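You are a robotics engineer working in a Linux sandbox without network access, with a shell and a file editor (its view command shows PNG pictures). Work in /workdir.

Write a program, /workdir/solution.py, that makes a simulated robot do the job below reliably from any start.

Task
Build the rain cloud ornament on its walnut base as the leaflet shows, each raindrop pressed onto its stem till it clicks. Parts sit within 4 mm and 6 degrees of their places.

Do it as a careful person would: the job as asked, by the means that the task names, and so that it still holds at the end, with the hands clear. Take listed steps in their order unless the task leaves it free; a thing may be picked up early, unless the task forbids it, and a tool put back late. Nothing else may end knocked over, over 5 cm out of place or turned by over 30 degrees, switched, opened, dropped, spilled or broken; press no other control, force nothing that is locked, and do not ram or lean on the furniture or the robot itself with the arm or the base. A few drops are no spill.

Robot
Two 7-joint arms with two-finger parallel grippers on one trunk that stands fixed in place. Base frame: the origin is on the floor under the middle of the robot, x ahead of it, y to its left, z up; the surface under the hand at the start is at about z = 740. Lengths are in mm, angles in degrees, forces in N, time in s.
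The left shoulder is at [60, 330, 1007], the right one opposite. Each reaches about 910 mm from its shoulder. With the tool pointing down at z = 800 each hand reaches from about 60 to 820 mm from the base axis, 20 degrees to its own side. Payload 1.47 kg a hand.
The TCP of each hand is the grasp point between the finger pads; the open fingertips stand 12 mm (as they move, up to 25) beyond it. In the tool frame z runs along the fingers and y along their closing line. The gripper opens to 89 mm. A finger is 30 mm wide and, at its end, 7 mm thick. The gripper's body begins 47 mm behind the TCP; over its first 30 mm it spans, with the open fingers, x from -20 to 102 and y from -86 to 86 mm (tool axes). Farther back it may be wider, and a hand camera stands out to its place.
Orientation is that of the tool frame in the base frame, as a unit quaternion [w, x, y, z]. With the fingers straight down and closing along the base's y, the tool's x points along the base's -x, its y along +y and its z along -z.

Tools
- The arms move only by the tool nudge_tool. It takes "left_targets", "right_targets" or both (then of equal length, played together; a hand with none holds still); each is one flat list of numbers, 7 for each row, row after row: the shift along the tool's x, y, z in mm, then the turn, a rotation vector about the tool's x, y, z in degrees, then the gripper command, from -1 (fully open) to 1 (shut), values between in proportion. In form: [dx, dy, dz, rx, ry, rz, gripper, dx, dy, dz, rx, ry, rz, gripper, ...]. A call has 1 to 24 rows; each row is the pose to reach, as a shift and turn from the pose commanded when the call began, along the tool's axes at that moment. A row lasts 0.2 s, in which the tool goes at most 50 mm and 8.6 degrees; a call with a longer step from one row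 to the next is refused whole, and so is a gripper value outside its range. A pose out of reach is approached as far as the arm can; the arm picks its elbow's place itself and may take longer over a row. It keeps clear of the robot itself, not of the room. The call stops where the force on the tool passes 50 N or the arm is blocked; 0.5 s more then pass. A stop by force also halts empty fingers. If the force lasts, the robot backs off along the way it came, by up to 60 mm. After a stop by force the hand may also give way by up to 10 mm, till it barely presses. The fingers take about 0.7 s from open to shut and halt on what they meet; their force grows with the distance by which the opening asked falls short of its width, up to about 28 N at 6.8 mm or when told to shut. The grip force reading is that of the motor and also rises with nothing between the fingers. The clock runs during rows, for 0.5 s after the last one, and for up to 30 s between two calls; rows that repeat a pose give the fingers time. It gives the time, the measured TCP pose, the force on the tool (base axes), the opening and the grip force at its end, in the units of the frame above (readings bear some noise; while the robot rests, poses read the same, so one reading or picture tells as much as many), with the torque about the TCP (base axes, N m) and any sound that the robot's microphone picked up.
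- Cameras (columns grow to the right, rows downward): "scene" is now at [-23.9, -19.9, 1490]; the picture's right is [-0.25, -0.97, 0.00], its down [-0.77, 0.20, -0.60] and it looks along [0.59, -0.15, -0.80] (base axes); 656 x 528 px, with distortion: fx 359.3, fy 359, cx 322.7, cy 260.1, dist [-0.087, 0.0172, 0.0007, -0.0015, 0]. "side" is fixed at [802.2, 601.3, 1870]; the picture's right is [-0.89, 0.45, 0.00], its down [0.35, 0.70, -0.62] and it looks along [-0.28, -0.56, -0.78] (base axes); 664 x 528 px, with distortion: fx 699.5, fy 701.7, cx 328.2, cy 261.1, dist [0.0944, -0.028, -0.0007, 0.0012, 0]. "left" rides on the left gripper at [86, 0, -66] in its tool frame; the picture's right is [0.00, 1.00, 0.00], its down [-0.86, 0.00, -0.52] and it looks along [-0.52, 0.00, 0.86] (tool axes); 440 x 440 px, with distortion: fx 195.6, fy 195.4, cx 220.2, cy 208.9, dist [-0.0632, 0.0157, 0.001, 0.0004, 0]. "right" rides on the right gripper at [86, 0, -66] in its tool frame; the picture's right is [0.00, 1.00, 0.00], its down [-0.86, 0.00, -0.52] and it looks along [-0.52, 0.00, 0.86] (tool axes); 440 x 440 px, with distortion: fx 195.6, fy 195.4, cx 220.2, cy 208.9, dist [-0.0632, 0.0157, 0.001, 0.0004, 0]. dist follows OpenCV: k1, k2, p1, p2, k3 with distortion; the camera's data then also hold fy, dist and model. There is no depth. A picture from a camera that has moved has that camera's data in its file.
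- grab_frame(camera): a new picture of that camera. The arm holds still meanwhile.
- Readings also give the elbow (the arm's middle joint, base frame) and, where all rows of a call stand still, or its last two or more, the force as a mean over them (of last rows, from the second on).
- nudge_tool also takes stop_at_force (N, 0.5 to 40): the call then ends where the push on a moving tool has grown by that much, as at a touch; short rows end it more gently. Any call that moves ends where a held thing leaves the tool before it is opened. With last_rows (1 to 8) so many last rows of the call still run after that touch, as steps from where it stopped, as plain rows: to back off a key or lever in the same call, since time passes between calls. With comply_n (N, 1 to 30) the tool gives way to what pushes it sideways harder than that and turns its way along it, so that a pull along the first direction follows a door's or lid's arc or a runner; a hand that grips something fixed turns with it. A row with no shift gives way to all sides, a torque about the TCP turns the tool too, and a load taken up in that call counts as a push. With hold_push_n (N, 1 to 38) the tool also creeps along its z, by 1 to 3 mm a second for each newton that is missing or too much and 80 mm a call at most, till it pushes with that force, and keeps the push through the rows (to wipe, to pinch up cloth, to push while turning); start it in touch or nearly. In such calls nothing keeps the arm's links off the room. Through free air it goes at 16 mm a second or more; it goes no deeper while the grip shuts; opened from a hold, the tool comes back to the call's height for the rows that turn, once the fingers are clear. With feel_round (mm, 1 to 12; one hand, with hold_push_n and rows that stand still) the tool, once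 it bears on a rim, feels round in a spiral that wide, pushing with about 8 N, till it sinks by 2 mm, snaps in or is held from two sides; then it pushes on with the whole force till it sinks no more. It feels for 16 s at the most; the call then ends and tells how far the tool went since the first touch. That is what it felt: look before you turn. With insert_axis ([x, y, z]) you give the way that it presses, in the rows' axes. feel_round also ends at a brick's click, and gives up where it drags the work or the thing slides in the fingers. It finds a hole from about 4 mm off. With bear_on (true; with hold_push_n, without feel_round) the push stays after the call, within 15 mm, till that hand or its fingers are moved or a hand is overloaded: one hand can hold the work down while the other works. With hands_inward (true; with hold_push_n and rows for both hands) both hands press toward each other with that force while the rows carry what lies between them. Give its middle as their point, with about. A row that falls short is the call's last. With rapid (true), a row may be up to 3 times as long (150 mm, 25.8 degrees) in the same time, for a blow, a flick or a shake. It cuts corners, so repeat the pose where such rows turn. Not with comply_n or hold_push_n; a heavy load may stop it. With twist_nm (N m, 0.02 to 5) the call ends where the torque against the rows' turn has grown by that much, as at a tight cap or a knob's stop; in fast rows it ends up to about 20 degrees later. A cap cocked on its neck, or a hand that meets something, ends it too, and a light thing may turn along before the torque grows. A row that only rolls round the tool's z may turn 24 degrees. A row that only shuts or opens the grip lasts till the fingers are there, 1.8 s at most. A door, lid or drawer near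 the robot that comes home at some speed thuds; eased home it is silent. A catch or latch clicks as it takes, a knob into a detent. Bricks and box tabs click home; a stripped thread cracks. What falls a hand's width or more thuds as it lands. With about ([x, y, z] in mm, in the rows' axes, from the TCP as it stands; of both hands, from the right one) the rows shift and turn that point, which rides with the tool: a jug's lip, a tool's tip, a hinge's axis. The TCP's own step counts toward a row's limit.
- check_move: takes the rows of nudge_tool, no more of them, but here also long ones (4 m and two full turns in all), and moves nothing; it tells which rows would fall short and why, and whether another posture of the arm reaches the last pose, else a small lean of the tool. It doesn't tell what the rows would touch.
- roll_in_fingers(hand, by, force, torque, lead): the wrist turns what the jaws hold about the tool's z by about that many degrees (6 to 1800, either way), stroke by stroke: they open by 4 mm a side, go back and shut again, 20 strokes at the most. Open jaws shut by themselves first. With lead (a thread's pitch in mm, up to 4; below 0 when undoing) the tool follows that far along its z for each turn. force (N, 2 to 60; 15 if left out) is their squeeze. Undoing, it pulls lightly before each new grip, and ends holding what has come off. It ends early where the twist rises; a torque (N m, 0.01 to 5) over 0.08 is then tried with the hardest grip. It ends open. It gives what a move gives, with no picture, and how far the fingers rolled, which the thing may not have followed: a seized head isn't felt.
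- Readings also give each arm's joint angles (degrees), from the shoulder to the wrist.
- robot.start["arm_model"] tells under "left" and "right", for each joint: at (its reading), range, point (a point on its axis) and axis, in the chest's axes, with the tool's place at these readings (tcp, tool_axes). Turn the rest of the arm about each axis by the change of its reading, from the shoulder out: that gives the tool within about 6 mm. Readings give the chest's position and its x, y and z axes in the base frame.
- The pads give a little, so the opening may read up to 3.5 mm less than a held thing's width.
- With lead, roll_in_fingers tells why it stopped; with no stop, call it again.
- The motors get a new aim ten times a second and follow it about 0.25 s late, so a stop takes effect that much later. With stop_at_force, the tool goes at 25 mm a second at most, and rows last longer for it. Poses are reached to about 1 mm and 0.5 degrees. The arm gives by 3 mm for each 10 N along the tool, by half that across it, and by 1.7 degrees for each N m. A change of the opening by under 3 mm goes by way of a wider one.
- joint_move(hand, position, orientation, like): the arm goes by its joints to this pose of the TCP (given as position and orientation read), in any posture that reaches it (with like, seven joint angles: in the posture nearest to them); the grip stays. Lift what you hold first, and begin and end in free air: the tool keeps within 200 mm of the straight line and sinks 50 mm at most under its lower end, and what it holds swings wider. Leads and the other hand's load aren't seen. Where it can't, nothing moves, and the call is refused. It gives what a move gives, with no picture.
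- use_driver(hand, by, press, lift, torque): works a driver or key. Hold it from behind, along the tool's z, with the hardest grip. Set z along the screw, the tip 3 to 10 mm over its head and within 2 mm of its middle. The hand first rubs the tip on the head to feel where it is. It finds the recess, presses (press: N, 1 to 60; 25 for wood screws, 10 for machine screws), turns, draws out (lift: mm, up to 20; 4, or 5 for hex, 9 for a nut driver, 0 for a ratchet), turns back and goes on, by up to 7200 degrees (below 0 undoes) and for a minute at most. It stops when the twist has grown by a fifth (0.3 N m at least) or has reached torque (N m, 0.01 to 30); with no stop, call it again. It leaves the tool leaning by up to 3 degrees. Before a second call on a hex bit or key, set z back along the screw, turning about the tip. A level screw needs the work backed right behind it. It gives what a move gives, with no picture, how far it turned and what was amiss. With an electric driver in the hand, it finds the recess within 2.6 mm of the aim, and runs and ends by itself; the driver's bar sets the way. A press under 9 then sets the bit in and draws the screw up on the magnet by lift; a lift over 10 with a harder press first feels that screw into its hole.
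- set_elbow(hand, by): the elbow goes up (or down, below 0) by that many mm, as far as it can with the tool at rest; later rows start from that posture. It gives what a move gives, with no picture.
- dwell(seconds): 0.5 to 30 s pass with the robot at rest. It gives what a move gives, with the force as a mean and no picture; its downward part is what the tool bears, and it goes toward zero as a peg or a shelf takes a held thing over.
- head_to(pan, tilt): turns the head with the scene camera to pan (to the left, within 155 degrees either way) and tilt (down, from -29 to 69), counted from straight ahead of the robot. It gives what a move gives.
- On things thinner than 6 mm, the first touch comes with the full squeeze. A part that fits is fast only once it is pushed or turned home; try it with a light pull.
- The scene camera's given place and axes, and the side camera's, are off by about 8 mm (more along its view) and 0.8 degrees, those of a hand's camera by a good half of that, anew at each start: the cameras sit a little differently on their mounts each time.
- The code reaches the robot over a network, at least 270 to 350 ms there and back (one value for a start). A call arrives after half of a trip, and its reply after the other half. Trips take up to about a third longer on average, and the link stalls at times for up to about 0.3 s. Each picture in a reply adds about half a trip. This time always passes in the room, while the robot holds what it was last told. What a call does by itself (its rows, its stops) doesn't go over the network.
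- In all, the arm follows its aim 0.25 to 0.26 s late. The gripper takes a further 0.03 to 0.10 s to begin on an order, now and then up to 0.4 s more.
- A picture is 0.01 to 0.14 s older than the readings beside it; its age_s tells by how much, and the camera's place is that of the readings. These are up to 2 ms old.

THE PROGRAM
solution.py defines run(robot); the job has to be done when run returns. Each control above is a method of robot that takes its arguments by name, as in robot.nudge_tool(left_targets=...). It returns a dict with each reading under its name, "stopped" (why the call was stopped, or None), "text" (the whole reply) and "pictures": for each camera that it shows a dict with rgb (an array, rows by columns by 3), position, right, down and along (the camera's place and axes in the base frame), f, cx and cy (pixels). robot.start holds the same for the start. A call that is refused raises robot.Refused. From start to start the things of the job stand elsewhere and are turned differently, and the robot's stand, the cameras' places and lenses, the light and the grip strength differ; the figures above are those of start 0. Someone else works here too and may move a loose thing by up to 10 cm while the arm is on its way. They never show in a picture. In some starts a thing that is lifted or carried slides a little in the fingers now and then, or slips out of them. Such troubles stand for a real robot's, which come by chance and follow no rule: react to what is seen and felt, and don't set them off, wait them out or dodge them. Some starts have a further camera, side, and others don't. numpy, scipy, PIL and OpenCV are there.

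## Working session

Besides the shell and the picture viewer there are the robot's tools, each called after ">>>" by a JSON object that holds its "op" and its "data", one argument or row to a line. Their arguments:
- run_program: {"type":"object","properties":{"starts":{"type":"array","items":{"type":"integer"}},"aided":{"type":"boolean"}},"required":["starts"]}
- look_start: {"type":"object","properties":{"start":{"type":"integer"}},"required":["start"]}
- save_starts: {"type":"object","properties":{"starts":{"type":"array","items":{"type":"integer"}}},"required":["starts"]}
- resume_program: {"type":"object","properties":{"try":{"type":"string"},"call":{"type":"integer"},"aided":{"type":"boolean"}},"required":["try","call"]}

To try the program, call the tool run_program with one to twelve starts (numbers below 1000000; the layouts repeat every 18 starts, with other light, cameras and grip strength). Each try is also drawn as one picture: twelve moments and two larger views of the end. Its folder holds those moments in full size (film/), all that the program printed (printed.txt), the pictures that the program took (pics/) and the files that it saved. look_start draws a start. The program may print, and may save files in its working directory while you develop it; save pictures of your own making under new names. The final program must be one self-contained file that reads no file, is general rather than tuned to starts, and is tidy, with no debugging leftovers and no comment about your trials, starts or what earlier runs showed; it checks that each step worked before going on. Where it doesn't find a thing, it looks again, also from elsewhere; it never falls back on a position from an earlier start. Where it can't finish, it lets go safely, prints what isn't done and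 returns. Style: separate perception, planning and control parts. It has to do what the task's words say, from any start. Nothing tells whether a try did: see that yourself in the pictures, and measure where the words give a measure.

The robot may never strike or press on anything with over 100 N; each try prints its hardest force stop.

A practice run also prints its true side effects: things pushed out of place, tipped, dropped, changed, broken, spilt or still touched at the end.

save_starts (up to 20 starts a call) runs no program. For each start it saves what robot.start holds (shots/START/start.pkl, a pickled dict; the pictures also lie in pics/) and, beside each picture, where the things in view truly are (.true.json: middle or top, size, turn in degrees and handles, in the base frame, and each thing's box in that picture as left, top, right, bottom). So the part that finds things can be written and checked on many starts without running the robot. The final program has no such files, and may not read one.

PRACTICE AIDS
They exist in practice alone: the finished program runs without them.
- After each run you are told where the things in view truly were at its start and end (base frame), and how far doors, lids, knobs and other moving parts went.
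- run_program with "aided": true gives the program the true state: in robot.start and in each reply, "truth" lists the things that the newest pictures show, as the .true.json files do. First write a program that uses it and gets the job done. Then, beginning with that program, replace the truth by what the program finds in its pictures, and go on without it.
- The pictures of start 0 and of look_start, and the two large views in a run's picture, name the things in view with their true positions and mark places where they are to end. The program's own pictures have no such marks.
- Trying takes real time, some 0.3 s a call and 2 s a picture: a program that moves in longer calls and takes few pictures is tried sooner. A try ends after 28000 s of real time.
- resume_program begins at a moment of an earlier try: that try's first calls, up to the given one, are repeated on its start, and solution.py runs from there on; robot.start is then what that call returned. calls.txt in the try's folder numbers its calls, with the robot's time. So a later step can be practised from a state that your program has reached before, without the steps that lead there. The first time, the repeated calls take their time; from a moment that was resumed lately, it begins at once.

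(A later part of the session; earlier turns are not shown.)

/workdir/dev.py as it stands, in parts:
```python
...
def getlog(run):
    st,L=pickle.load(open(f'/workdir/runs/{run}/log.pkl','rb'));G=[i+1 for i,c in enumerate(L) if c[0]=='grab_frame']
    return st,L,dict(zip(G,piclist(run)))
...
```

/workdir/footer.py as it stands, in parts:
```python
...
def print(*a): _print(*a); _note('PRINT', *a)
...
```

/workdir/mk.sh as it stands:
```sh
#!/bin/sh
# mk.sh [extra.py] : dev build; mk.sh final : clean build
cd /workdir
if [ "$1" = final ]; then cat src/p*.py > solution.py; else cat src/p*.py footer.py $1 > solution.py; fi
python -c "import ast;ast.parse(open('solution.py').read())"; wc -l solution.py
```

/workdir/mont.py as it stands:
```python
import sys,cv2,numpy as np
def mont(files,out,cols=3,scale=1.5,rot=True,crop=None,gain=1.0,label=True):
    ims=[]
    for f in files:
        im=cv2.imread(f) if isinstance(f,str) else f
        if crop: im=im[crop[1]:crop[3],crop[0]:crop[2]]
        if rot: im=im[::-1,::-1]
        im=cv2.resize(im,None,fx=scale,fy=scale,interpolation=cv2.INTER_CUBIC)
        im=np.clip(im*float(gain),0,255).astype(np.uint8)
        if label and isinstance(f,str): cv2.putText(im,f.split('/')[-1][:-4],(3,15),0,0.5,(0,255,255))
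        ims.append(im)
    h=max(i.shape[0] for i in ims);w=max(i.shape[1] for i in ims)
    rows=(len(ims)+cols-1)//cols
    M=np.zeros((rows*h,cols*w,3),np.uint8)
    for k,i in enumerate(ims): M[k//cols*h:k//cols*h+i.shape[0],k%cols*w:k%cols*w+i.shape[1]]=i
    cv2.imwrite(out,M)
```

View /workdir/runs/029_start99/film.png

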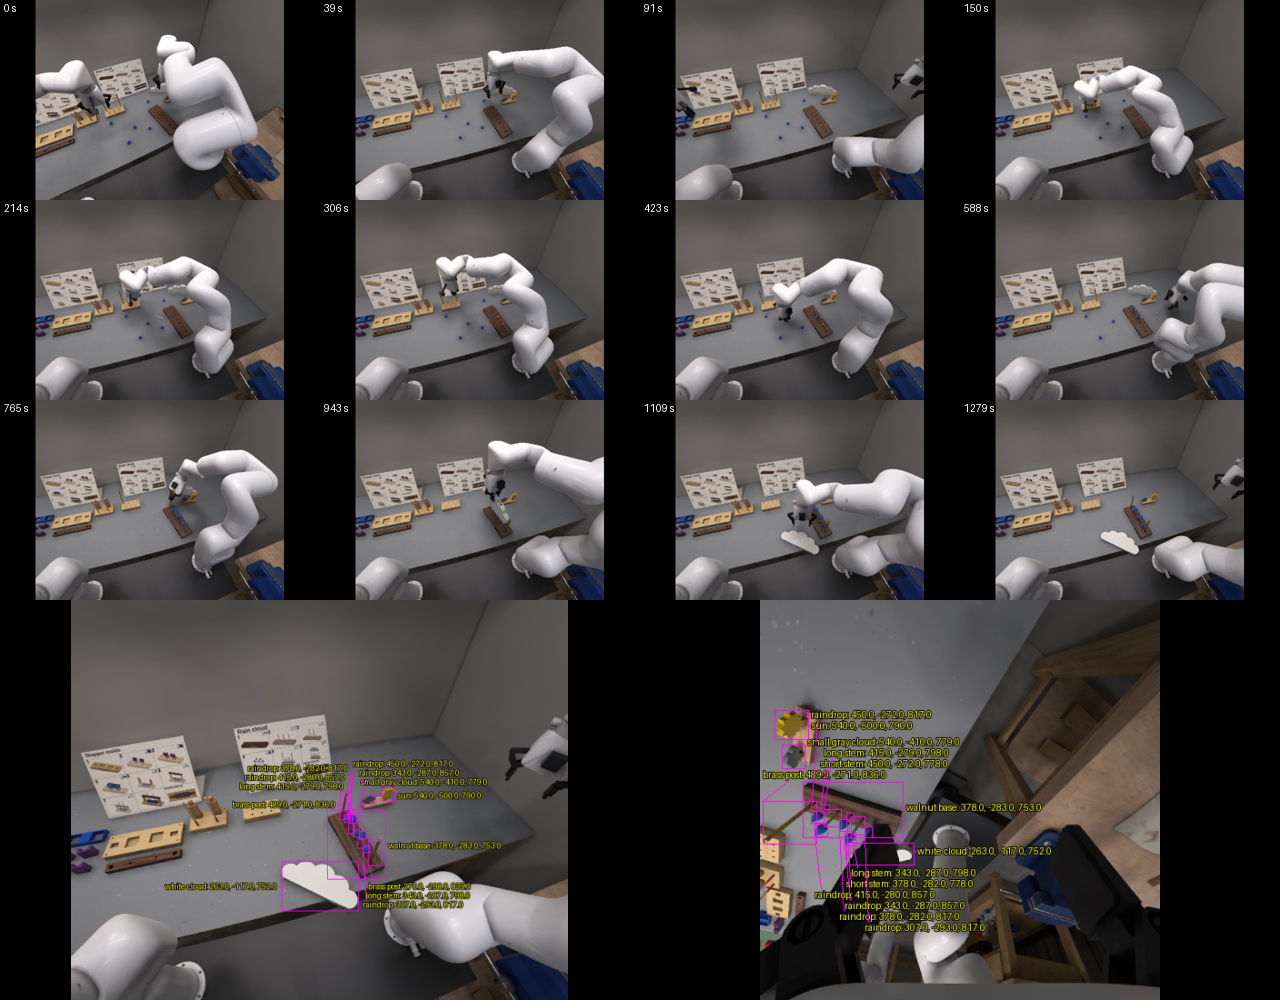

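```bash
cd /workdir; cat dev.py | head -80; for s in 98 99 106; do ls runs/029_start$s/pics | grep png | tr '\n' ' ' | sed 's/_right.png//g'; echo; done; sed -n 225,262p runs/029_start106/calls.txt | tr '\n' ';'
```

```text
import glob,pickle,sys,time,json
exec(''.join(open(f).read() for f in sorted(glob.glob('/workdir/src/p*.py'))))
from mont import mont
np.set_printoptions(suppress=True,linewidth=200,precision=2)
NAME={'walnut base':'base','brass post':'post','small gray cloud':'gray cloud'}
STARTS=(0,1,3,4,5,7,9,10,11,12,16,17)
def load(d):
    S=pickle.load(open(f'/workdir/runs/{d}/shots.pkl','rb'));M={c:Mount() for c in('left','right','scene','side')};V=[]
    for p in S:
        c=p['cam'];v=View(p,M[c],p['read'].get(c+'_gripper_width'));v.tag=p['tag'];v.cam=c;v.truth=p['truth'];V.append(v)
    return V,M
def true_things(tr):
    out=[Thing(NAME.get(t['name'],t['name']),frame(*t['centre'][:2],t['foot_top_z'][0],t['yaw'])) for t in tr]
    P=[t for t in out if t.kind=='post']
    if len(P)==2: out.append(Thing('rack',frame(P[0].pose[0,3]-22,(P[0].pose[1,3]+P[1].pose[1,3])/2,740,-90)))
    for t in list(out):
        if t.kind=='sun': out.append(Thing('holder',frame(t.pose[0,3],t.pose[1,3]+45,740,-90)))
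    return out
def start_truth(s):
    from lib0 import truth
    return true_things(truth(s%18))
def desc(t): return np.r_[t.pose[:3,3],heading(t.pose[:3,0])].round(1)
def draw(v,things,hiders=(),s=2,crop=None,gain=1.3):
    im=np.clip(cv2.resize(v.rgb[...,::-1]*(0.6+0.4*v.clear[...,None]).astype(np.float32),None,fx=s,fy=s,interpolation=cv2.INTER_CUBIC)*gain,0,255).astype(np.uint8)
    for t in things:
        _,px,n=visible_edges(t,t.pose,v,hiders);o,f=find_edges(v,px,n,2.5)
        for p,g in zip(px,f&(abs(o)<.75)): cv2.circle(im,tuple(np.int32(np.round((p+.5)*s-.5))),1 if s>1.5 else 0,(0,255,0) if g else (0,0,255),-1)
    if crop:
        c=np.int32(v.project(things[0].middle)*s);im=cv2.getRectSubPix(im,(crop,crop),(float(c[0]),float(c[1])))
    return im
def pic(run,n,mount,opening=89):
    f=glob.glob(f'/workdir/runs/{run}/pics/{n:03d}_*.png')[0];p=json.load(open(f[:-3]+'json'));p['rgb']=cv2.imread(f)[...,::-1]
    return View(p,mount,opening)
def piclist(run): return sorted((int(f.split('/')[-1].split('_')[0]),f.split('_')[-1][:-4]) for f in glob.glob(f'/workdir/runs/{run}/pics/*.png') if not f.split('/')[-1].startswith('000'))
def survey(run):
    P=piclist(run);M={c:Mount() for c in('left','right','scene')}
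    k=next(i for i in range(4,len(P)) if P[i-1][1]=='left' and P[i][1]=='right')
    V={c:[pic(run,n,M[c],None if c=='scene' else 89) for n,cc in P[:k] if cc==c] for c in M}
    own,other,ov=V['right'],V['left'],V['scene'][0];room=Room();first=other[:2]+own[:2]
    room.discover_leaflets(ov,first);base=spot('base',first,740,room.things)[0]
    fit([base], own, (30, 30, 3, 0, 0, 10), (), WIDE_SEARCH, mount=M['right']);room.table=base.pose[2,3];room.things.append(base)
    for kind in CONTENTS: room.discover_fixture(kind,own)
    base.pose=base.pose@frame(yaw=90+90*plate_side(base,own,room.things))
    fit(room.of("base", "rack", "post"), other, FIXED, room.things, WIDE_SEARCH, mount=M['left']);views=own+other
    for l in room.of('leaflet'): fit([l], views, ON_TABLE, room.things, WIDE_SEARCH)
    room.discover("white cloud", views, 1);room.discover("raindrop", views, 5)
    room.clutter = Clutter(views, room.things, room.table)
    return room,M,views,ov
def plan_img(room,s=0.6):
    im=np.full((int(850*s),int(1400*s),3),60,np.uint8);P=lambda p:np.int32(np.c_[(700-p[:,1])*s,(1000-p[:,0])*s])
    c=lattice(AREA_X,AREA_Y,[745]);c=c[room.clutter.distance(c)<0.5]
    for p,z in zip(P(c),c[:,-1]): cv2.rectangle(im,tuple(p-1),tuple(p+1),(0,int(np.clip(z-740,0,255)),200),-1)
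    for t in room.things: cv2.polylines(im,[cv2.convexHull(P(carry(t.pose,t.shape.corners)))],True,(255,255,255))
    return im
def rp(r,s='right'):
    p=frame(*r[s+'_position']);p[:3,:3]=Rotation.from_quat(np.roll(r[s+'_orientation'],-1)).as_matrix();return p
@functools.cache
def getlog(run):
    st,L=pickle.load(open(f'/workdir/runs/{run}/log.pkl','rb'));G=[i+1 for i,c in enumerate(L) if c[0]=='grab_frame']
    return st,L,dict(zip(G,piclist(run)))
def at(run,call):
    """view and room as they were at that grab_frame call"""
    st,L,P=getlog(run);r=L[call-1][2];M=Mount();op,M.error,T=r['extra'];v=pic(run,P[call][0],M,op);v.truth=r.get('truth');v.load=r.get('load');v.opening=op;v.cam=P[call][1]
    room=Room();room.things=[Thing(k,p) for k,p in T];room.table=room.of('base')[0].pose[2,3] if room.of('base') else 740.
    return v,room
def notes(run,*keys): return [(int(l.split()[0]),l.split(None,2)[2].strip()) for l in open(f'/workdir/runs/{run}/notes.txt') if len(l.split())>2 and l.split()[2] in keys]
def runs(n): return sorted((d.split('/')[-1] for d in glob.glob(f'/workdir/runs/{n}_*')),key=lambda d:int(d.split('start')[1]))
import re
def vec(s,i=0): return np.array(re.findall(r'\[(.*?)\]',s)[i].replace(',',' ').split(),float)
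def job_at(run,call):
    st,L,P=getlog(run)
    class Rb: start=st;Refused=KeyError
    J=Job(Rb);R=J.room;R.__dict__.update(survey(run)[0].__dict__);R.things=at(run,max(c for c in P if c<=call))[1].things;J.base=R.of('base')[0]
    for t in R.things:
        for f in R.of('rack','holder'):
            if t.kind in LENGTH and t.upright and f.distance(t.pose[:3,3])<0: t.put(t.pose,f)
    for s in STEPS:
        try: g,sup=J.goal(s)
        except KeyError: break
        for t in R.of(s[0]):
000_left.png 000 000_scene.png 000_side.png 006_left.png 009_left.png 012_scene.png 014 017 020 022 025 027 036_left.png 041_left.png 044_left.png 046_left.png 061 069 082 089 098 105 116 126 137 144 149 157 164 167 174 182 184 192 200 202 210 217 224_left.png 244 253 260 270 276 284 290 292 303 305 307 310 312 314 320 328 330 337 344 346 353 360 363 365 367 375 379 
000_left.png 000 000_scene.png 000_side.png 006_left.png 009_left.png 012_scene.png 014 017 020 022 025 027 036_left.png 041_left.png 044_left.png 046_left.png 063 071 089 091 094 096 099 101 103 114 124 134 145 159 169 180 188 191 198 206 208 216 224 233 235 242 274 276 278 281 284 286 288 291 293 295 298 300 302 310 321 325 333 340 342 350 357 359 367 374 382 388 395 403 405 411 413 416 419 421 423 425 427 429 432 434 436 439 441 443 445 448 450 452 462 464 467 469 471 474 476 478 481 488 490 492 495 506 508 512 514 516 518 520 522 527 529 531 533 536 541 543 545 547 549 554 556 558 561 563 568 570 572 574 576 581 583 585 588 590 595 597 599 601 603 
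000_left.png 000 000_scene.png 000_side.png 006_left.png 009_left.png 013_scene.png 015 018 021 024 026 029 037_left.png 043_left.png 046_left.png 048_left.png 063 071 083 090 101 112 123 130 141 147 150 155 157 160 162 164 166 174 182 184 192 200 202 210 217 219 227 234 237 244 252 260 266 268 276 283 286 293 301 303 305 307 322 329 341 348 355 363 370 377 380 383 386 401 408 418 426 433 440 447 455 464 471 482 490 497 504 511 518 533 536 538 540 542 552 554 556 564 572 579 589 595 598 601 603 605 612 614 616 618 620 625 627 630 632 634 639 641 643 645 647 652 654 656 658 661 668 670 672 674 676 
225 531.4 s nudge_tool;226 531.7 s grab_frame;227 536.4 s nudge_tool;228 541.6 s nudge_tool;229 543.6 s nudge_tool;230 545.3 s nudge_tool;231 548.8 s nudge_tool;232 552.1 s nudge_tool;233 552.5 s grab_frame;234 553.9 s nudge_tool;235 556.2 s nudge_tool;236 558.2 s nudge_tool;237 562.5 s nudge_tool;238 563.7 s nudge_tool;239 566.7 s nudge_tool;240 567.0 s grab_frame;241 571.8 s nudge_tool;242 572.1 s grab_frame;243 575.5 s nudge_tool;244 577.5 s nudge_tool;245 579.3 s nudge_tool;246 581.8 s nudge_tool;247 589.4 s nudge_tool;248 592.4 s nudge_tool;249 592.7 s grab_frame;250 595.2 s nudge_tool;251 597.5 s nudge_tool;252 600.4 s nudge_tool;253 602.3 s nudge_tool;254 603.5 s nudge_tool;255 605.3 s nudge_tool;256 605.6 s grab_frame;257 609.2 s nudge_tool;258 609.5 s grab_frame;259 614.8 s nudge_tool;260 615.2 s grab_frame;261 620.4 s nudge_tool;262 620.9 s grab_frame;
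```

```bash
cd /workdir; cat mont.py; cat > pm.py <<'EOF'
import sys,glob,cv2,numpy as np
run=sys.argv[1]; cols=int(sys.argv[2]); ims=[]
for n in sys.argv[3:]:
    f=glob.glob(f'/workdir/runs/{run}/pics/{int(n):03d}_*.png')[0]; im=cv2.resize(cv2.imread(f),(440,440)); im=np.clip(im*1.3,0,255).astype(np.uint8)
    cv2.putText(im,n,(5,430),0,0.7,(0,255,255),2); ims.append(im)
while len(ims)%cols: ims.append(ims[0]*0)
cv2.imwrite('/tmp/m.png',np.vstack([np.hstack(ims[i:i+cols]) for i in range(0,len(ims),cols)]))
EOF
python pm.py 029_start99 3 359 367 374 382 388 395 403 405 411; cp /tmp/m.png /tmp/m99.png; python pm.py 029_start106 3 276 283 286 293 301 303 305 307 322; cp /tmp/m.png /tmp/m106.png; python pm.py 029_start98 3 320 328 330 337 344 346 353 360 363; cp /tmp/m.png /tmp/m98.png
```

```text
import sys,cv2,numpy as np
def mont(files,out,cols=3,scale=1.5,rot=True,crop=None,gain=1.0,label=True):
    ims=[]
    for f in files:
        im=cv2.imread(f) if isinstance(f,str) else f
        if crop: im=im[crop[1]:crop[3],crop[0]:crop[2]]
        if rot: im=im[::-1,::-1]
        im=cv2.resize(im,None,fx=scale,fy=scale,interpolation=cv2.INTER_CUBIC)
        im=np.clip(im*float(gain),0,255).astype(np.uint8)
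        if label and isinstance(f,str): cv2.putText(im,f.split('/')[-1][:-4],(3,15),0,0.5,(0,255,255))
        ims.append(im)
    h=max(i.shape[0] for i in ims);w=max(i.shape[1] for i in ims)
    rows=(len(ims)+cols-1)//cols
    M=np.zeros((rows*h,cols*w,3),np.uint8)
    for k,i in enumerate(ims): M[k//cols*h:k//cols*h+i.shape[0],k%cols*w:k%cols*w+i.shape[1]]=i
    cv2.imwrite(out,M)
```

View /tmp/m99.png

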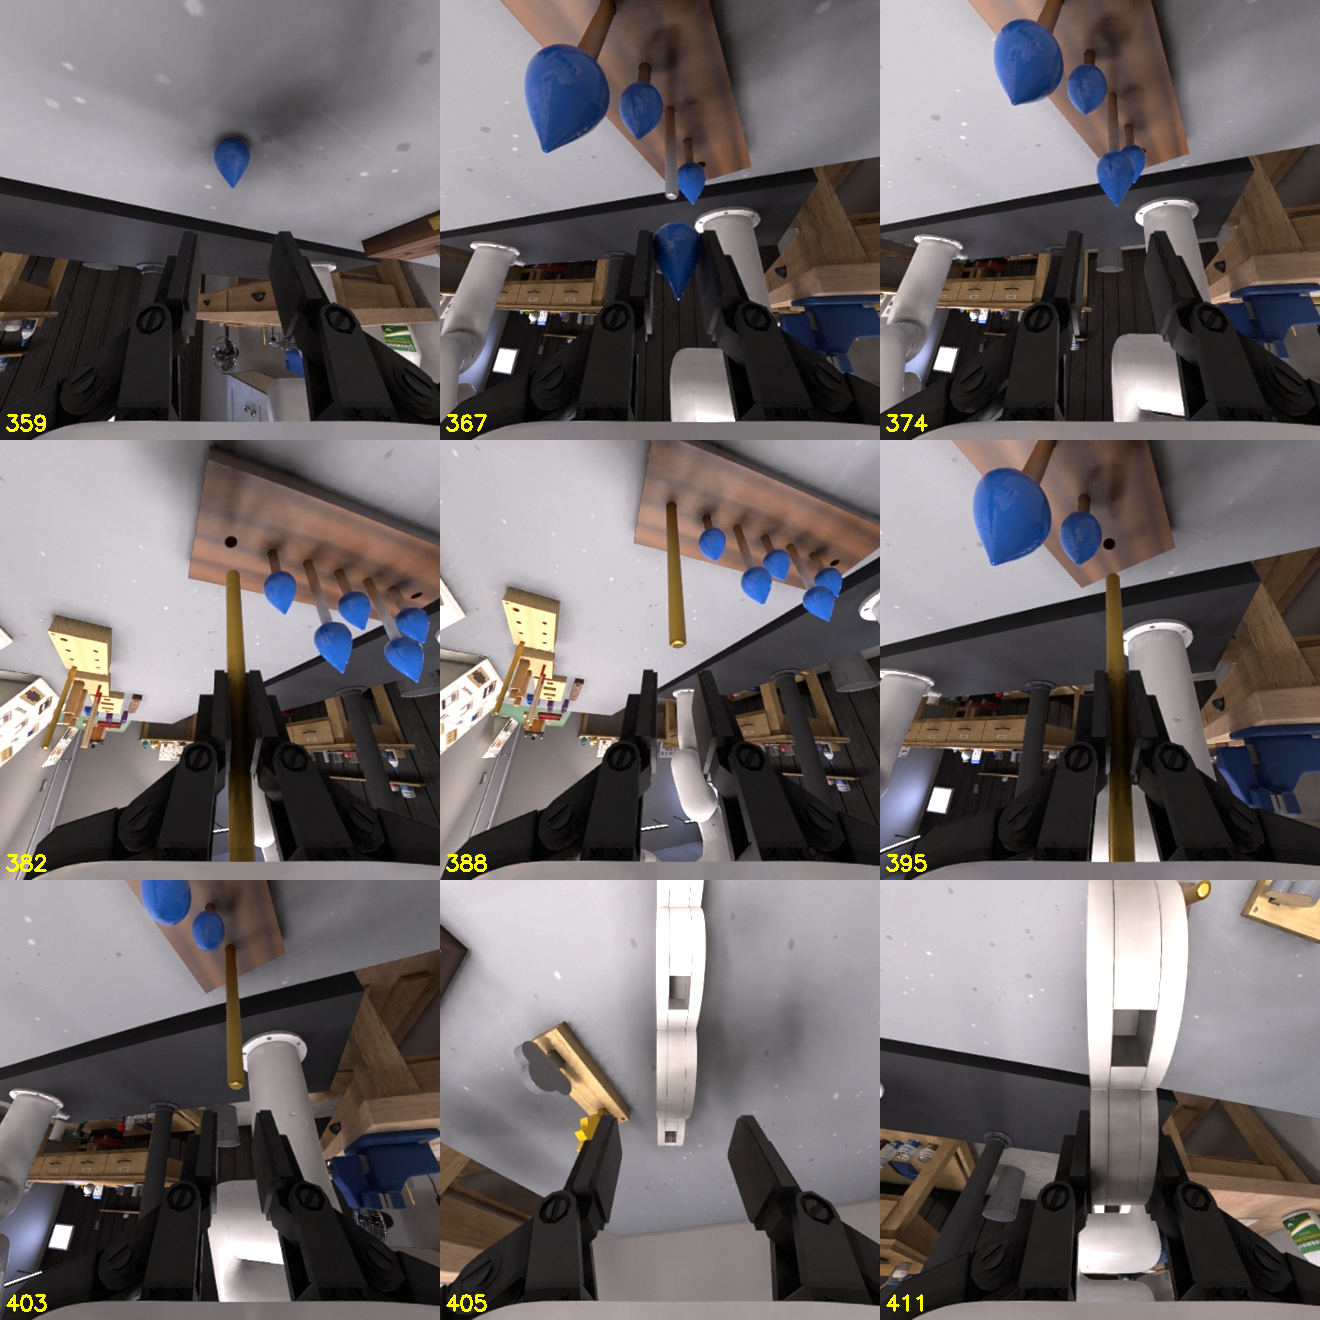

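```bash
cd /workdir; python pm.py 029_start99 6 413 416 419 421 423 425 427 429 432 434 436 439 441 443 445 448 450 452 462 464 467 469 471 474 476 478 481 488 490 492; python -c "
import cv2;im=cv2.imread('/tmp/m.png');cv2.imwrite('/tmp/m.png',cv2.resize(im,None,fx=.55,fy=.55,interpolation=cv2.INTER_AREA))"
```

```text
(no output)
```

View /tmp/m.png

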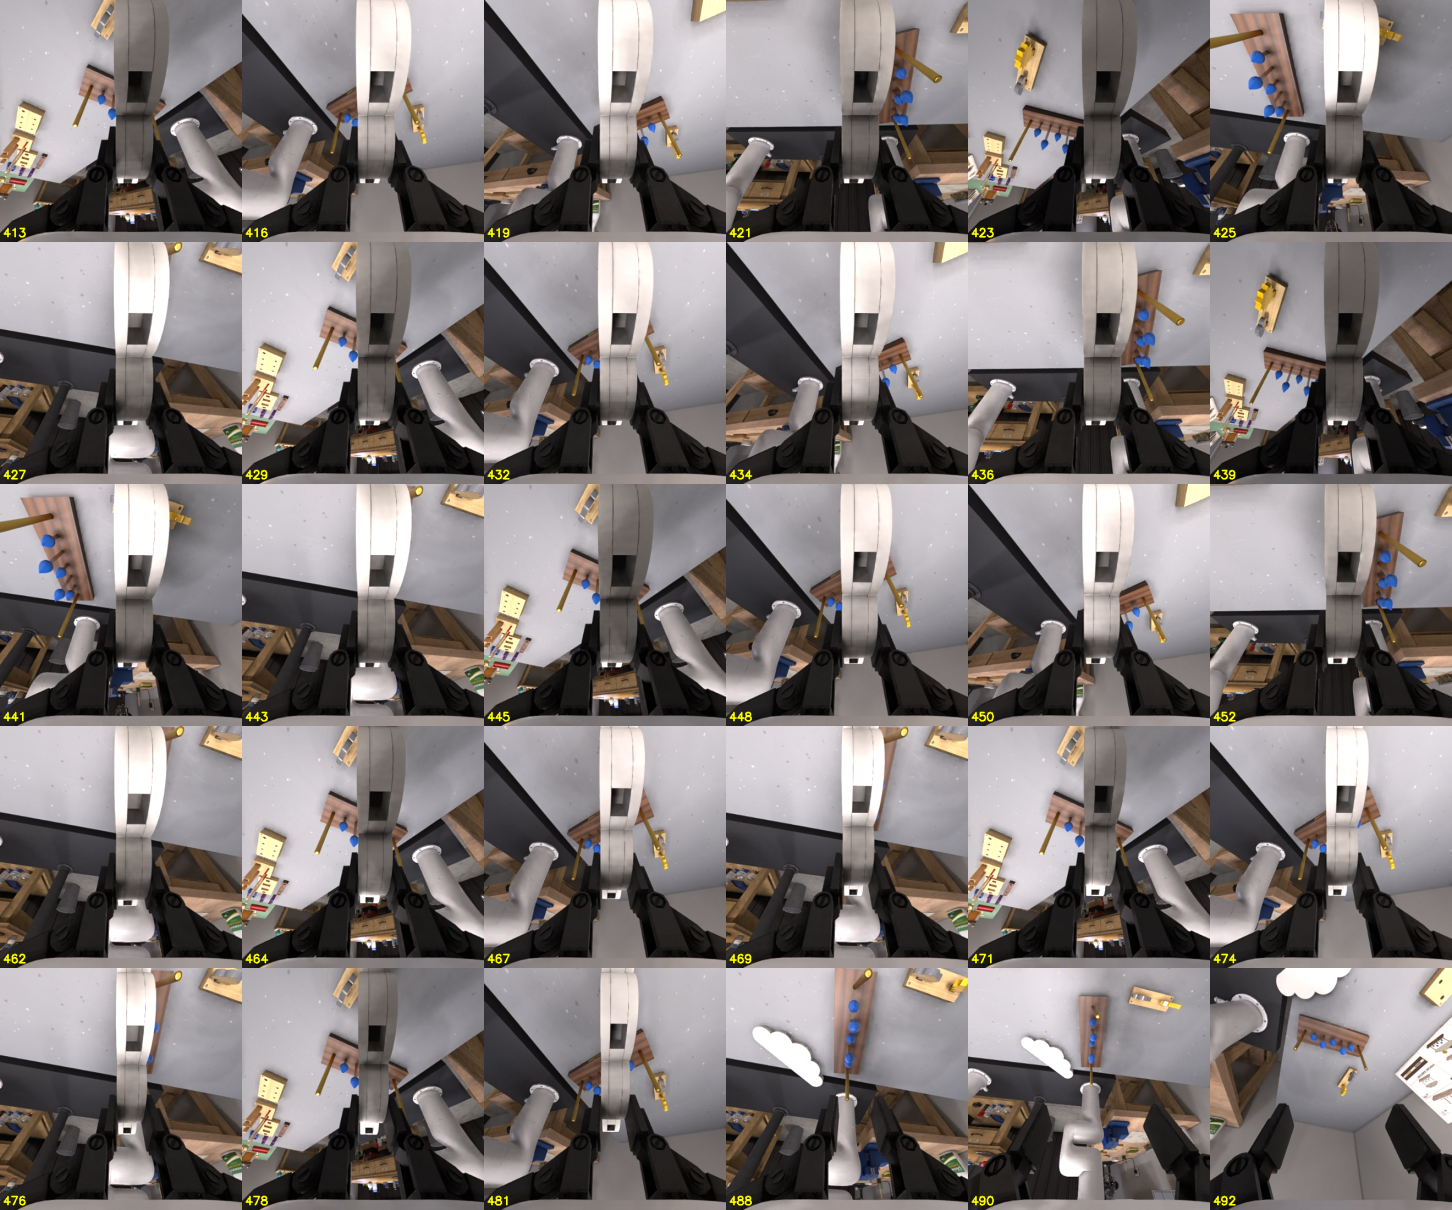

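View /tmp/m106.png

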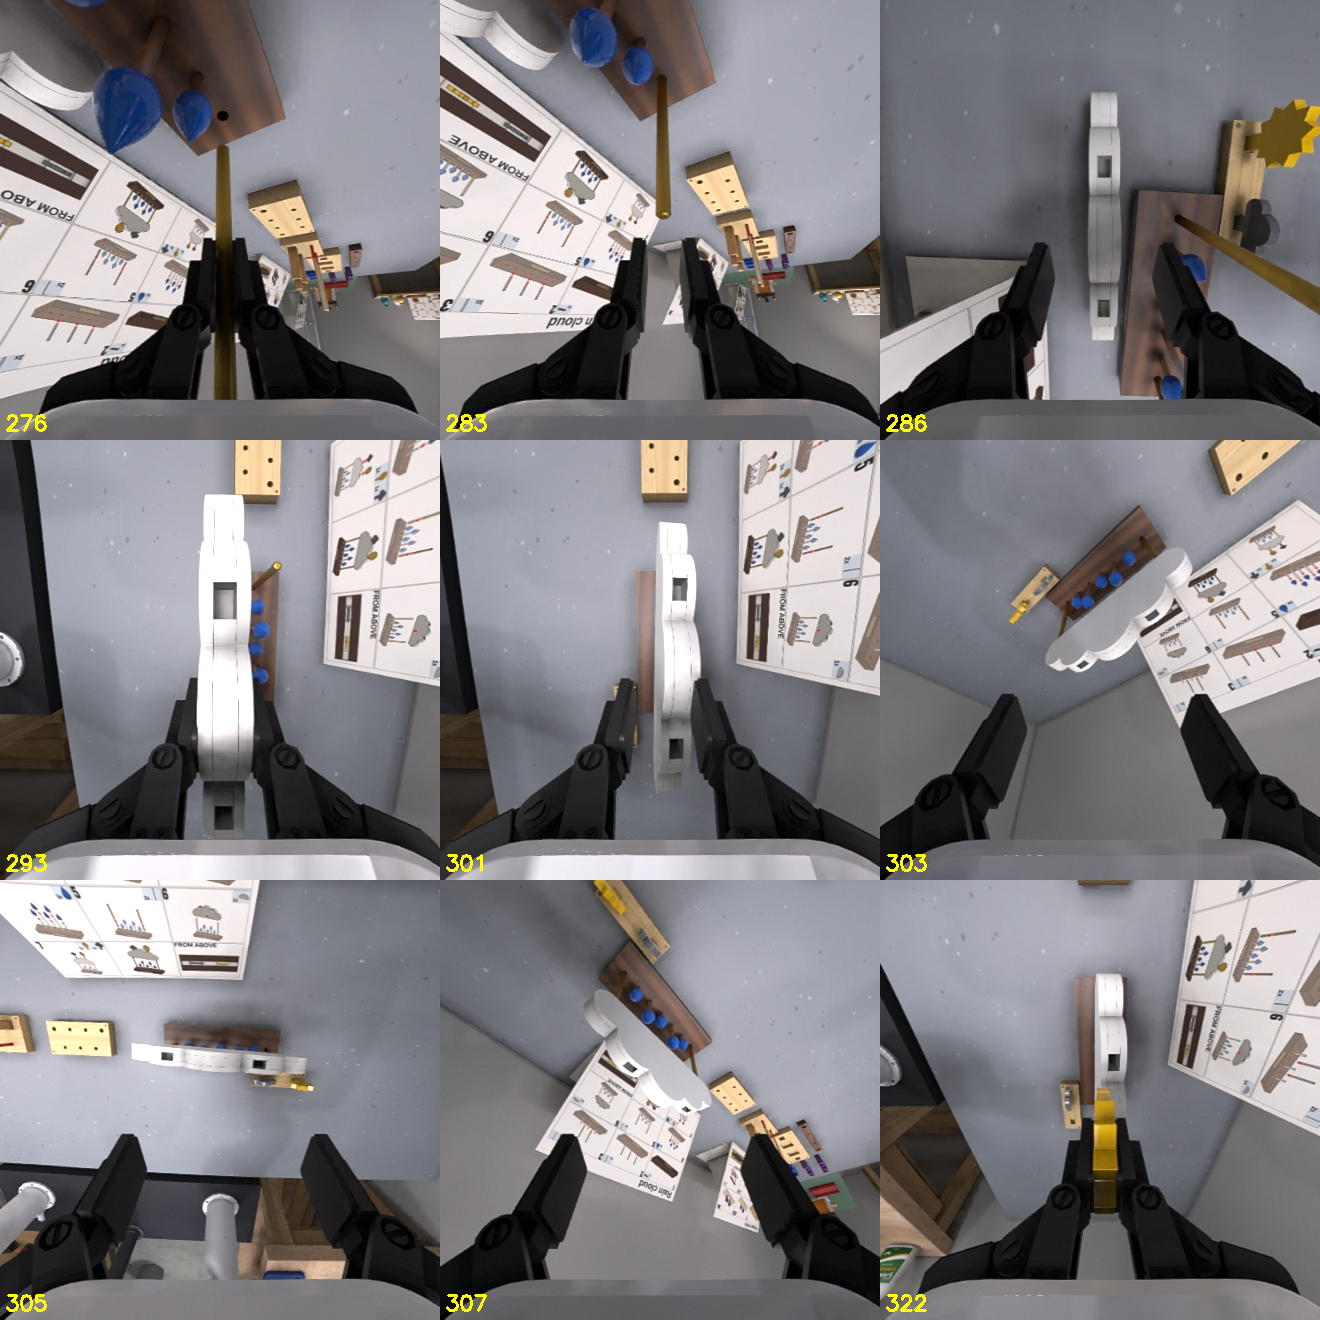

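View /tmp/m98.png

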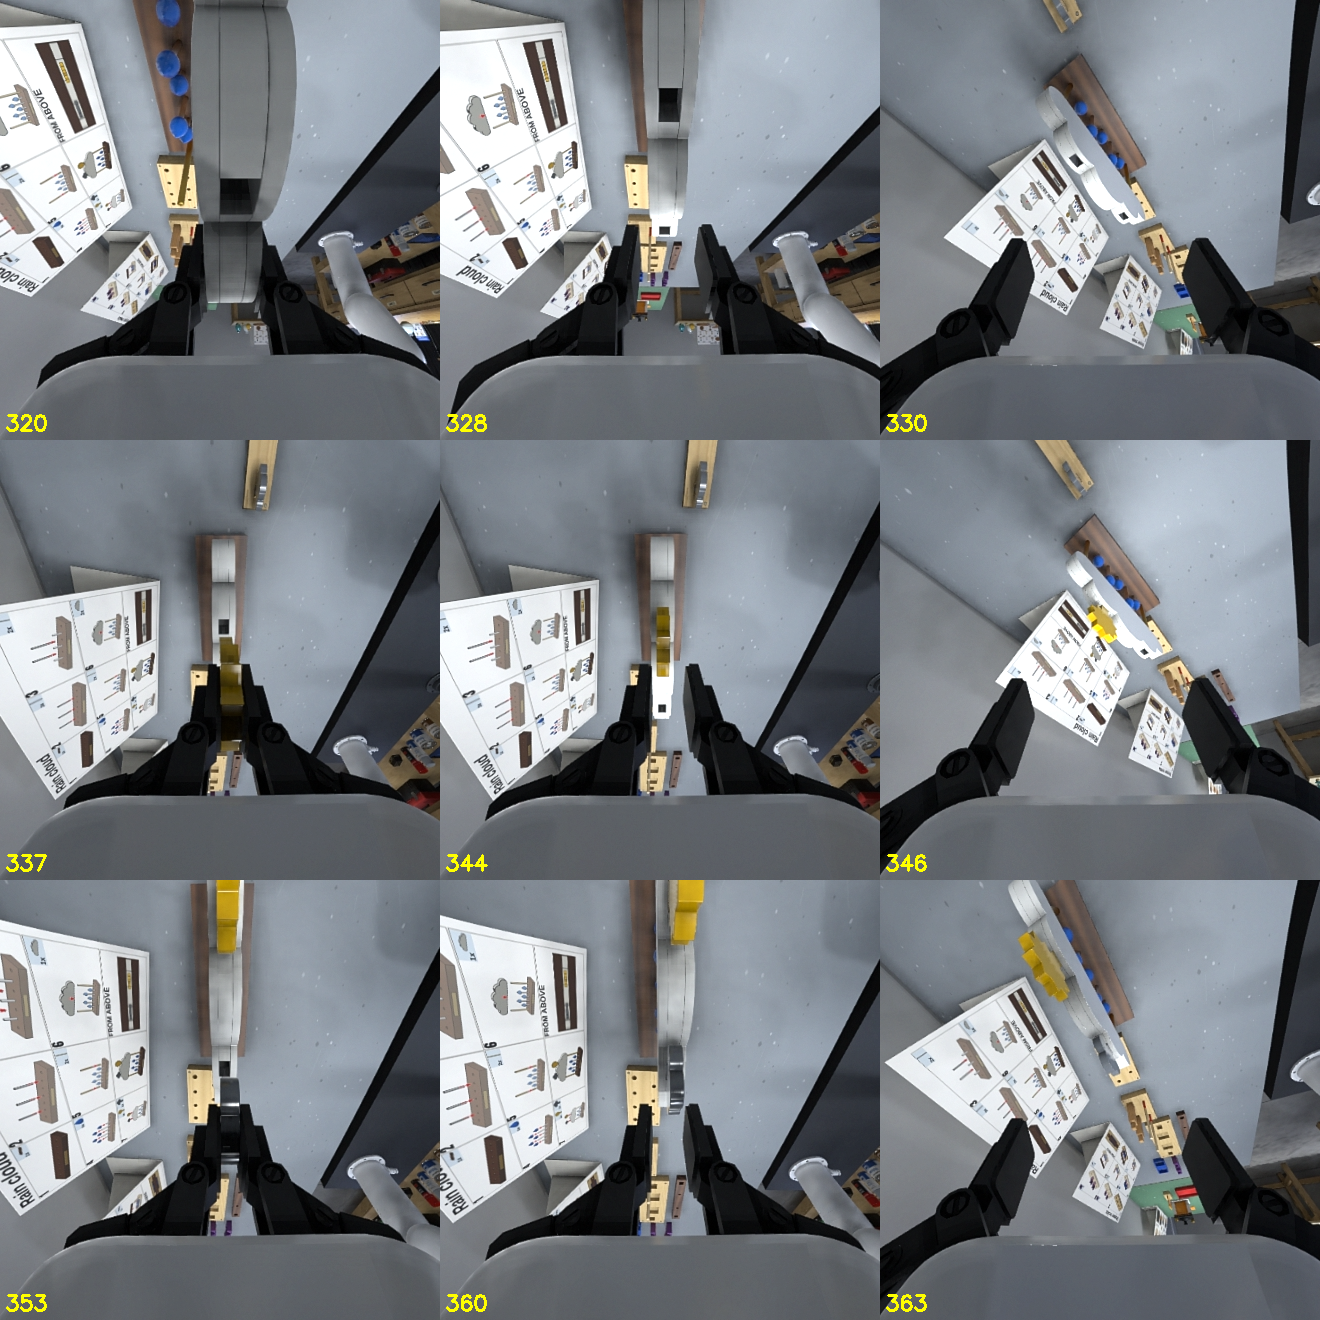

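```bash
cd /workdir; ./mk.sh; ls runs/029_start101/pics | grep png | tr '\n' ' ' | sed 's/_right.png//g; s/_left.png/L/g'; cat drop.py | head -60
```

```text
2191 solution.py
000L 000 000_scene.png 000_side.png 006L 009L 012_scene.png 014 017 020 022 025 028 037L 040L 045L 048L 063 071 085 092 106 109 111 113 116 119 122 134 137 139 142 144 146 148 152 166 169 171 173 176 178 181 183 213 217 235L 238L 241L 243L 245L 284L 287L 289L 292L 294L # forced slips
_seed = None
_orig_getattr = _Rec.__getattr__
_ARM = {}
def _ga(s, n):
    f = _orig_getattr(s, n)
    if n != 'nudge_tool': return f
    def g(**k):
        key = next(a for a in k if a.endswith('_targets')); arm = _ARM.get(key.split('_')[0]); rows = np.reshape(k[key], (-1, 7)).copy()
        if arm and arm.load and getattr(arm, '_doom', None) and len(k) == 1 and len(rows) >= 5:
            arm._doom -= 1
            if arm._doom == 0:
                i = _RNG.integers(0, len(rows) - 1); rows = rows[:i + 3]; rows[i:, 6] = 1 - 2 * (arm.load.width + 14) / 89
                f(**{key: rows.ravel().tolist()}); f(**{key: [0, 0, 0, 0, 0, 0, rows[-1, 6]]}); r = dict(f(**{key: [0, 0, 0, 0, 0, 0, 1]})); r['stopped'] = 'forced: left the tool'
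                _note('FORCED', arm.load.part.kind); return r
        return f(**k)
    return g
_Rec.__getattr__ = _ga
def _tk(s, arm, part, g):
    _ARM[arm.side] = arm; step = s.steps_left()[0]; arm._doom = 0
    if step in _TODO: _TODO.remove(step); arm._doom = 1 if _RNG.random() < 0.2 else 2
_wrap(Job, 'take', before=_tk)
def _run(robot):
    global _RNG, _TODO, STEPS, TRIES
    seed = int(abs(robot.start['left_position'][0] * 10 + robot.start['right_position'][1] * 1000)); _RNG = np.random.default_rng(seed)
    mode = MODES[seed % len(MODES)]; _note('MODE', mode); TRIES = 5
    ALL = list(STEPS)
    if mode == 'stems': ALL = ALL[:5] + ALL[10:12]; _TODO = list(ALL)
    if mode == 'flip': ALL = ALL[:10]; _TODO = [ALL[_RNG.integers(3)], ALL[3 + _RNG.integers(2)]]
    if mode == 'drops': ALL = ALL[:10]; _TODO = ALL[5:]
    if mode == 'tops': ALL = ALL[10:]; _TODO = ALL[:1] + ALL[3:]
    if mode == 'cloud': ALL = ALL[10:13]; _TODO = ALL[2:]
    job = Job(robot); job.survey()
    for step in ALL:
        STEPS = [s for s in ALL if s in job.built] + [step]; insp = job.inspect
        if step != ALL[-1]: job.inspect = lambda: None
        try: job.build()
        except (Setback, KeyError) as e: print('GAVE UP', step, e); job.room.strays.clear()
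        job.inspect = insp
    STEPS = ALL; job.finish()
MODES = ['flip', 'flip', 'tops']
```

>>> {"op": "run_program", "data": {
  "starts": [101,106],
  "aided": true
}}

```text
start 101: the program ran to its end; ended at 716 s after 300 calls; force stops 0; side effects: rc post1 is still touched; picture: runs/030_start101/film.png
truly, at the start (base frame, mm): walnut base middle [538.0, -144.0, 753.0], turned -4.0 degrees; brass post middle [692.0, 110.0, 832.0], turned -90.0 degrees; brass post middle [692.0, -10.0, 832.0], turned -90.0 degrees; short stem middle [648.0, 90.0, 775.0], turned -90.0 degrees; long stem middle [692.0, 70.0, 795.0], turned -90.0 degrees; short stem middle [648.0, 50.0, 775.0], turned -90.0 degrees; long stem middle [692.0, 30.0, 795.0], turned -90.0 degrees; short stem middle [648.0, 10.0, 775.0], turned -90.0 degrees; white cloud middle [720.0, -415.0, 793.0], turned -66.0 degrees; small gray cloud middle [590.0, -410.0, 779.0], turned -90.0 degrees; sun middle [590.0, -500.0, 790.0], turned -90.0 degrees; raindrop middle [536.0, 144.0, 758.0], turned -12.0 degrees; raindrop middle [757.0, -147.0, 758.0], turned -122.0 degrees; raindrop middle [750.0, 145.0, 758.0], turned -160.0 degrees; raindrop middle [558.0, 63.0, 758.0], turned 125.0 degrees; raindrop middle [544.0, -424.0, 758.0], turned -43.0 degrees
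truly, at the end (base frame, mm): walnut base middle [539.0, -143.0, 753.0], turned -4.0 degrees; brass post middle [229.0, -697.0, 1136.0], turned 20.0 degrees; brass post middle [692.0, -10.0, 832.0], turned -90.0 degrees; short stem middle [539.0, -143.0, 778.0], turned -109.0 degrees; long stem middle [503.0, -141.0, 798.0], turned -62.0 degrees; short stem middle [467.0, -139.0, 778.0], turned -94.0 degrees; long stem middle [575.0, -145.0, 798.0], turned -93.0 degrees; short stem middle [611.0, -147.0, 778.0], turned -108.0 degrees; white cloud middle [720.0, -415.0, 793.0], turned -66.0 degrees; small gray cloud middle [590.0, -410.0, 779.0], turned -90.0 degrees; sun middle [590.0, -500.0, 790.0], turned -90.0 degrees; raindrop middle [467.0, -139.0, 817.0], turned -16.0 degrees; raindrop middle [611.0, -147.0, 817.0], turned -113.0 degrees; raindrop middle [575.0, -80.0, 750.0], turned 78.0 degrees; raindrop middle [539.0, -143.0, 817.0], turned 124.0 degrees; raindrop middle [503.0, -141.0, 857.0], turned -50.0 degrees
raindrop at +36 mm: the raindrop slipped out of the fingers
raindrop at +36 mm: it found no way there; nothing moved
raindrop at +36 mm: it found no way there; nothing moved
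raindrop at +36 mm: it found no way there; nothing moved
raindrop at +36 mm: it found no way there; nothing moved
raindrop at +36 mm: it found no way there; nothing moved
raindrop at +36 mm: it found no way there; nothing moved
raindrop at +36 mm: it found no way there; nothing moved
raindrop at +36 mm: it found no way there; nothing moved
Giving up: raindrop at +36 mm failed 9 times
Clearing the right hand: it found no way there; nothing moved
Not done: raindrop at +36 mm; post at -110 mm; post at +110 mm; white cloud at +0 mm; sun at +60 mm; gray cloud at -60 mm
t 715.4 cpu 86

start 106: the program ran to its end; ended at 1034 s after 434 calls; force stops 0; side effects: none; picture: runs/030_start106/film.png
truly, at the start (base frame, mm): walnut base middle [614.0, -302.0, 753.0], turned 90.0 degrees; brass post middle [642.0, 110.0, 832.0], turned -90.0 degrees; brass post middle [642.0, -10.0, 832.0], turned -90.0 degrees; short stem middle [598.0, 90.0, 775.0], turned -90.0 degrees; long stem middle [642.0, 70.0, 795.0], turned -90.0 degrees; short stem middle [598.0, 50.0, 775.0], turned -90.0 degrees; long stem middle [642.0, 30.0, 795.0], turned -90.0 degrees; short stem middle [598.0, 10.0, 775.0], turned -90.0 degrees; white cloud middle [700.0, -401.0, 793.0], turned -87.0 degrees; small gray cloud middle [540.0, -410.0, 779.0], turned -90.0 degrees; sun middle [540.0, -500.0, 790.0], turned -90.0 degrees; raindrop middle [452.0, -38.0, 758.0], turned 117.0 degrees; raindrop middle [585.0, -69.0, 758.0], turned -170.0 degrees; raindrop middle [426.0, -102.0, 758.0], turned -81.0 degrees; raindrop middle [506.0, 175.0, 758.0], turned -95.0 degrees; raindrop middle [469.0, -189.0, 758.0], turned -13.0 degrees
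truly, at the end (base frame, mm): walnut base middle [617.0, -304.0, 753.0], turned 90.0 degrees; brass post middle [617.0, -194.0, 835.0], turned 106.0 degrees; brass post middle [616.0, -413.0, 835.0], turned 15.0 degrees; short stem middle [617.0, -304.0, 778.0], turned -118.0 degrees; long stem middle [617.0, -268.0, 798.0], turned -60.0 degrees; short stem middle [616.0, -376.0, 778.0], turned -135.0 degrees; long stem middle [617.0, -340.0, 798.0], turned -135.0 degrees; short stem middle [617.0, -231.0, 778.0], turned -120.0 degrees; white cloud middle [616.0, -304.0, 956.0], turned 90.0 degrees; small gray cloud middle [616.0, -363.0, 1002.0], turned 90.0 degrees; sun middle [615.0, -244.0, 1013.0], turned 90.0 degrees; raindrop middle [616.0, -376.0, 817.0], turned 81.0 degrees; raindrop middle [617.0, -268.0, 857.0], turned 106.0 degrees; raindrop middle [617.0, -231.0, 817.0], turned -130.0 degrees; raindrop middle [617.0, -340.0, 857.0], turned -180.0 degrees; raindrop middle [617.0, -304.0, 817.0], turned -38.0 degrees
raindrop at +72 mm: the raindrop is no longer where it was
raindrop at -36 mm: the raindrop slipped out of the fingers
post at -110 mm: there is no free way for the hand
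post at -110 mm: there is no free way for the hand
post at +110 mm: the post slipped out of the fingers
The ornament is built.
t 1033.5 cpu 97
```

```bash
cd /workdir; awk '$1>=215 && $1<=275' runs/030_start101/notes.txt | grep -v "feel\|held" | cut -c1-190 | head -50; python - <<'EOF'
from dev import *
st,L,P=getlog('030_start101')
for i,c in enumerate(L):
    if c[0]=='joint_move' and i>200: 
        prev=next(x[2] for x in L[i-1::-1] if isinstance(x[2],dict) and 'left_position' in x[2])
        print(i+1,{k:np.round(v,2) if k!='hand' else v for k,v in c[1].items()}, c[2] if isinstance(c[2],str) else 'ok', prev['left_position'],prev['right_position'],prev['left_joint angles'],prev['right_joint angles'])
        if isinstance(c[2],str): break
EOF
```

```text
267 t670 UNWIND right 125 [-146   47  125   95  -40  111   32]
268 t670 PRINT raindrop at +36 mm: it found no way there; nothing moved
270 t674 SETDOWN right [336.  21. 775.] yaw-180 tilt57
271 t676 UNWIND right 124 [-146   47  124   94  -40  111   31]
272 t676 PRINT raindrop at +36 mm: it found no way there; nothing moved
274 t680 SETDOWN right [336.  21. 775.] yaw-180 tilt57
275 t682 UNWIND right 125 [-146   47  125   94  -40  111   32]
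205 {'hand': 'left', 'position': array([ 392.6 ,  108.21, 1160.82]), 'orientation': array([0.  , 0.99, 0.14, 0.  ]), 'like': array([ 33.73, -12.42,   0.  ,  98.11,  -0.  ,  94.3 ,  50.23])} ok [393.7, 111.2, 1161.9] [221.8, -678.6, 1121.3] [-5.8, -15.2, 31.6, 97.8, 8.3, 95.2, 41.9] [-19.2, -22.3, -35.6, 108.7, -12.9, 89.9, 7.5]
268 {'hand': 'right', 'position': array([ 226.29, -693.63, 1160.82]), 'orientation': array([ 0.  ,  0.87, -0.5 , -0.  ]), 'like': array([-65.49, -12.41,  -0.  ,  98.1 ,   0.  ,  94.3 ,  -5.49])} it found no way there; nothing moved [221.9, 681.1, 1119.8] [227.3, -692.4, 1159.1] [-0.9, -29.0, -47.4, 108.2, -20.7, 92.3, 14.6] [-146.5, 47.9, 125.1, 95.0, -40.6, 111.4, 32.3]
```

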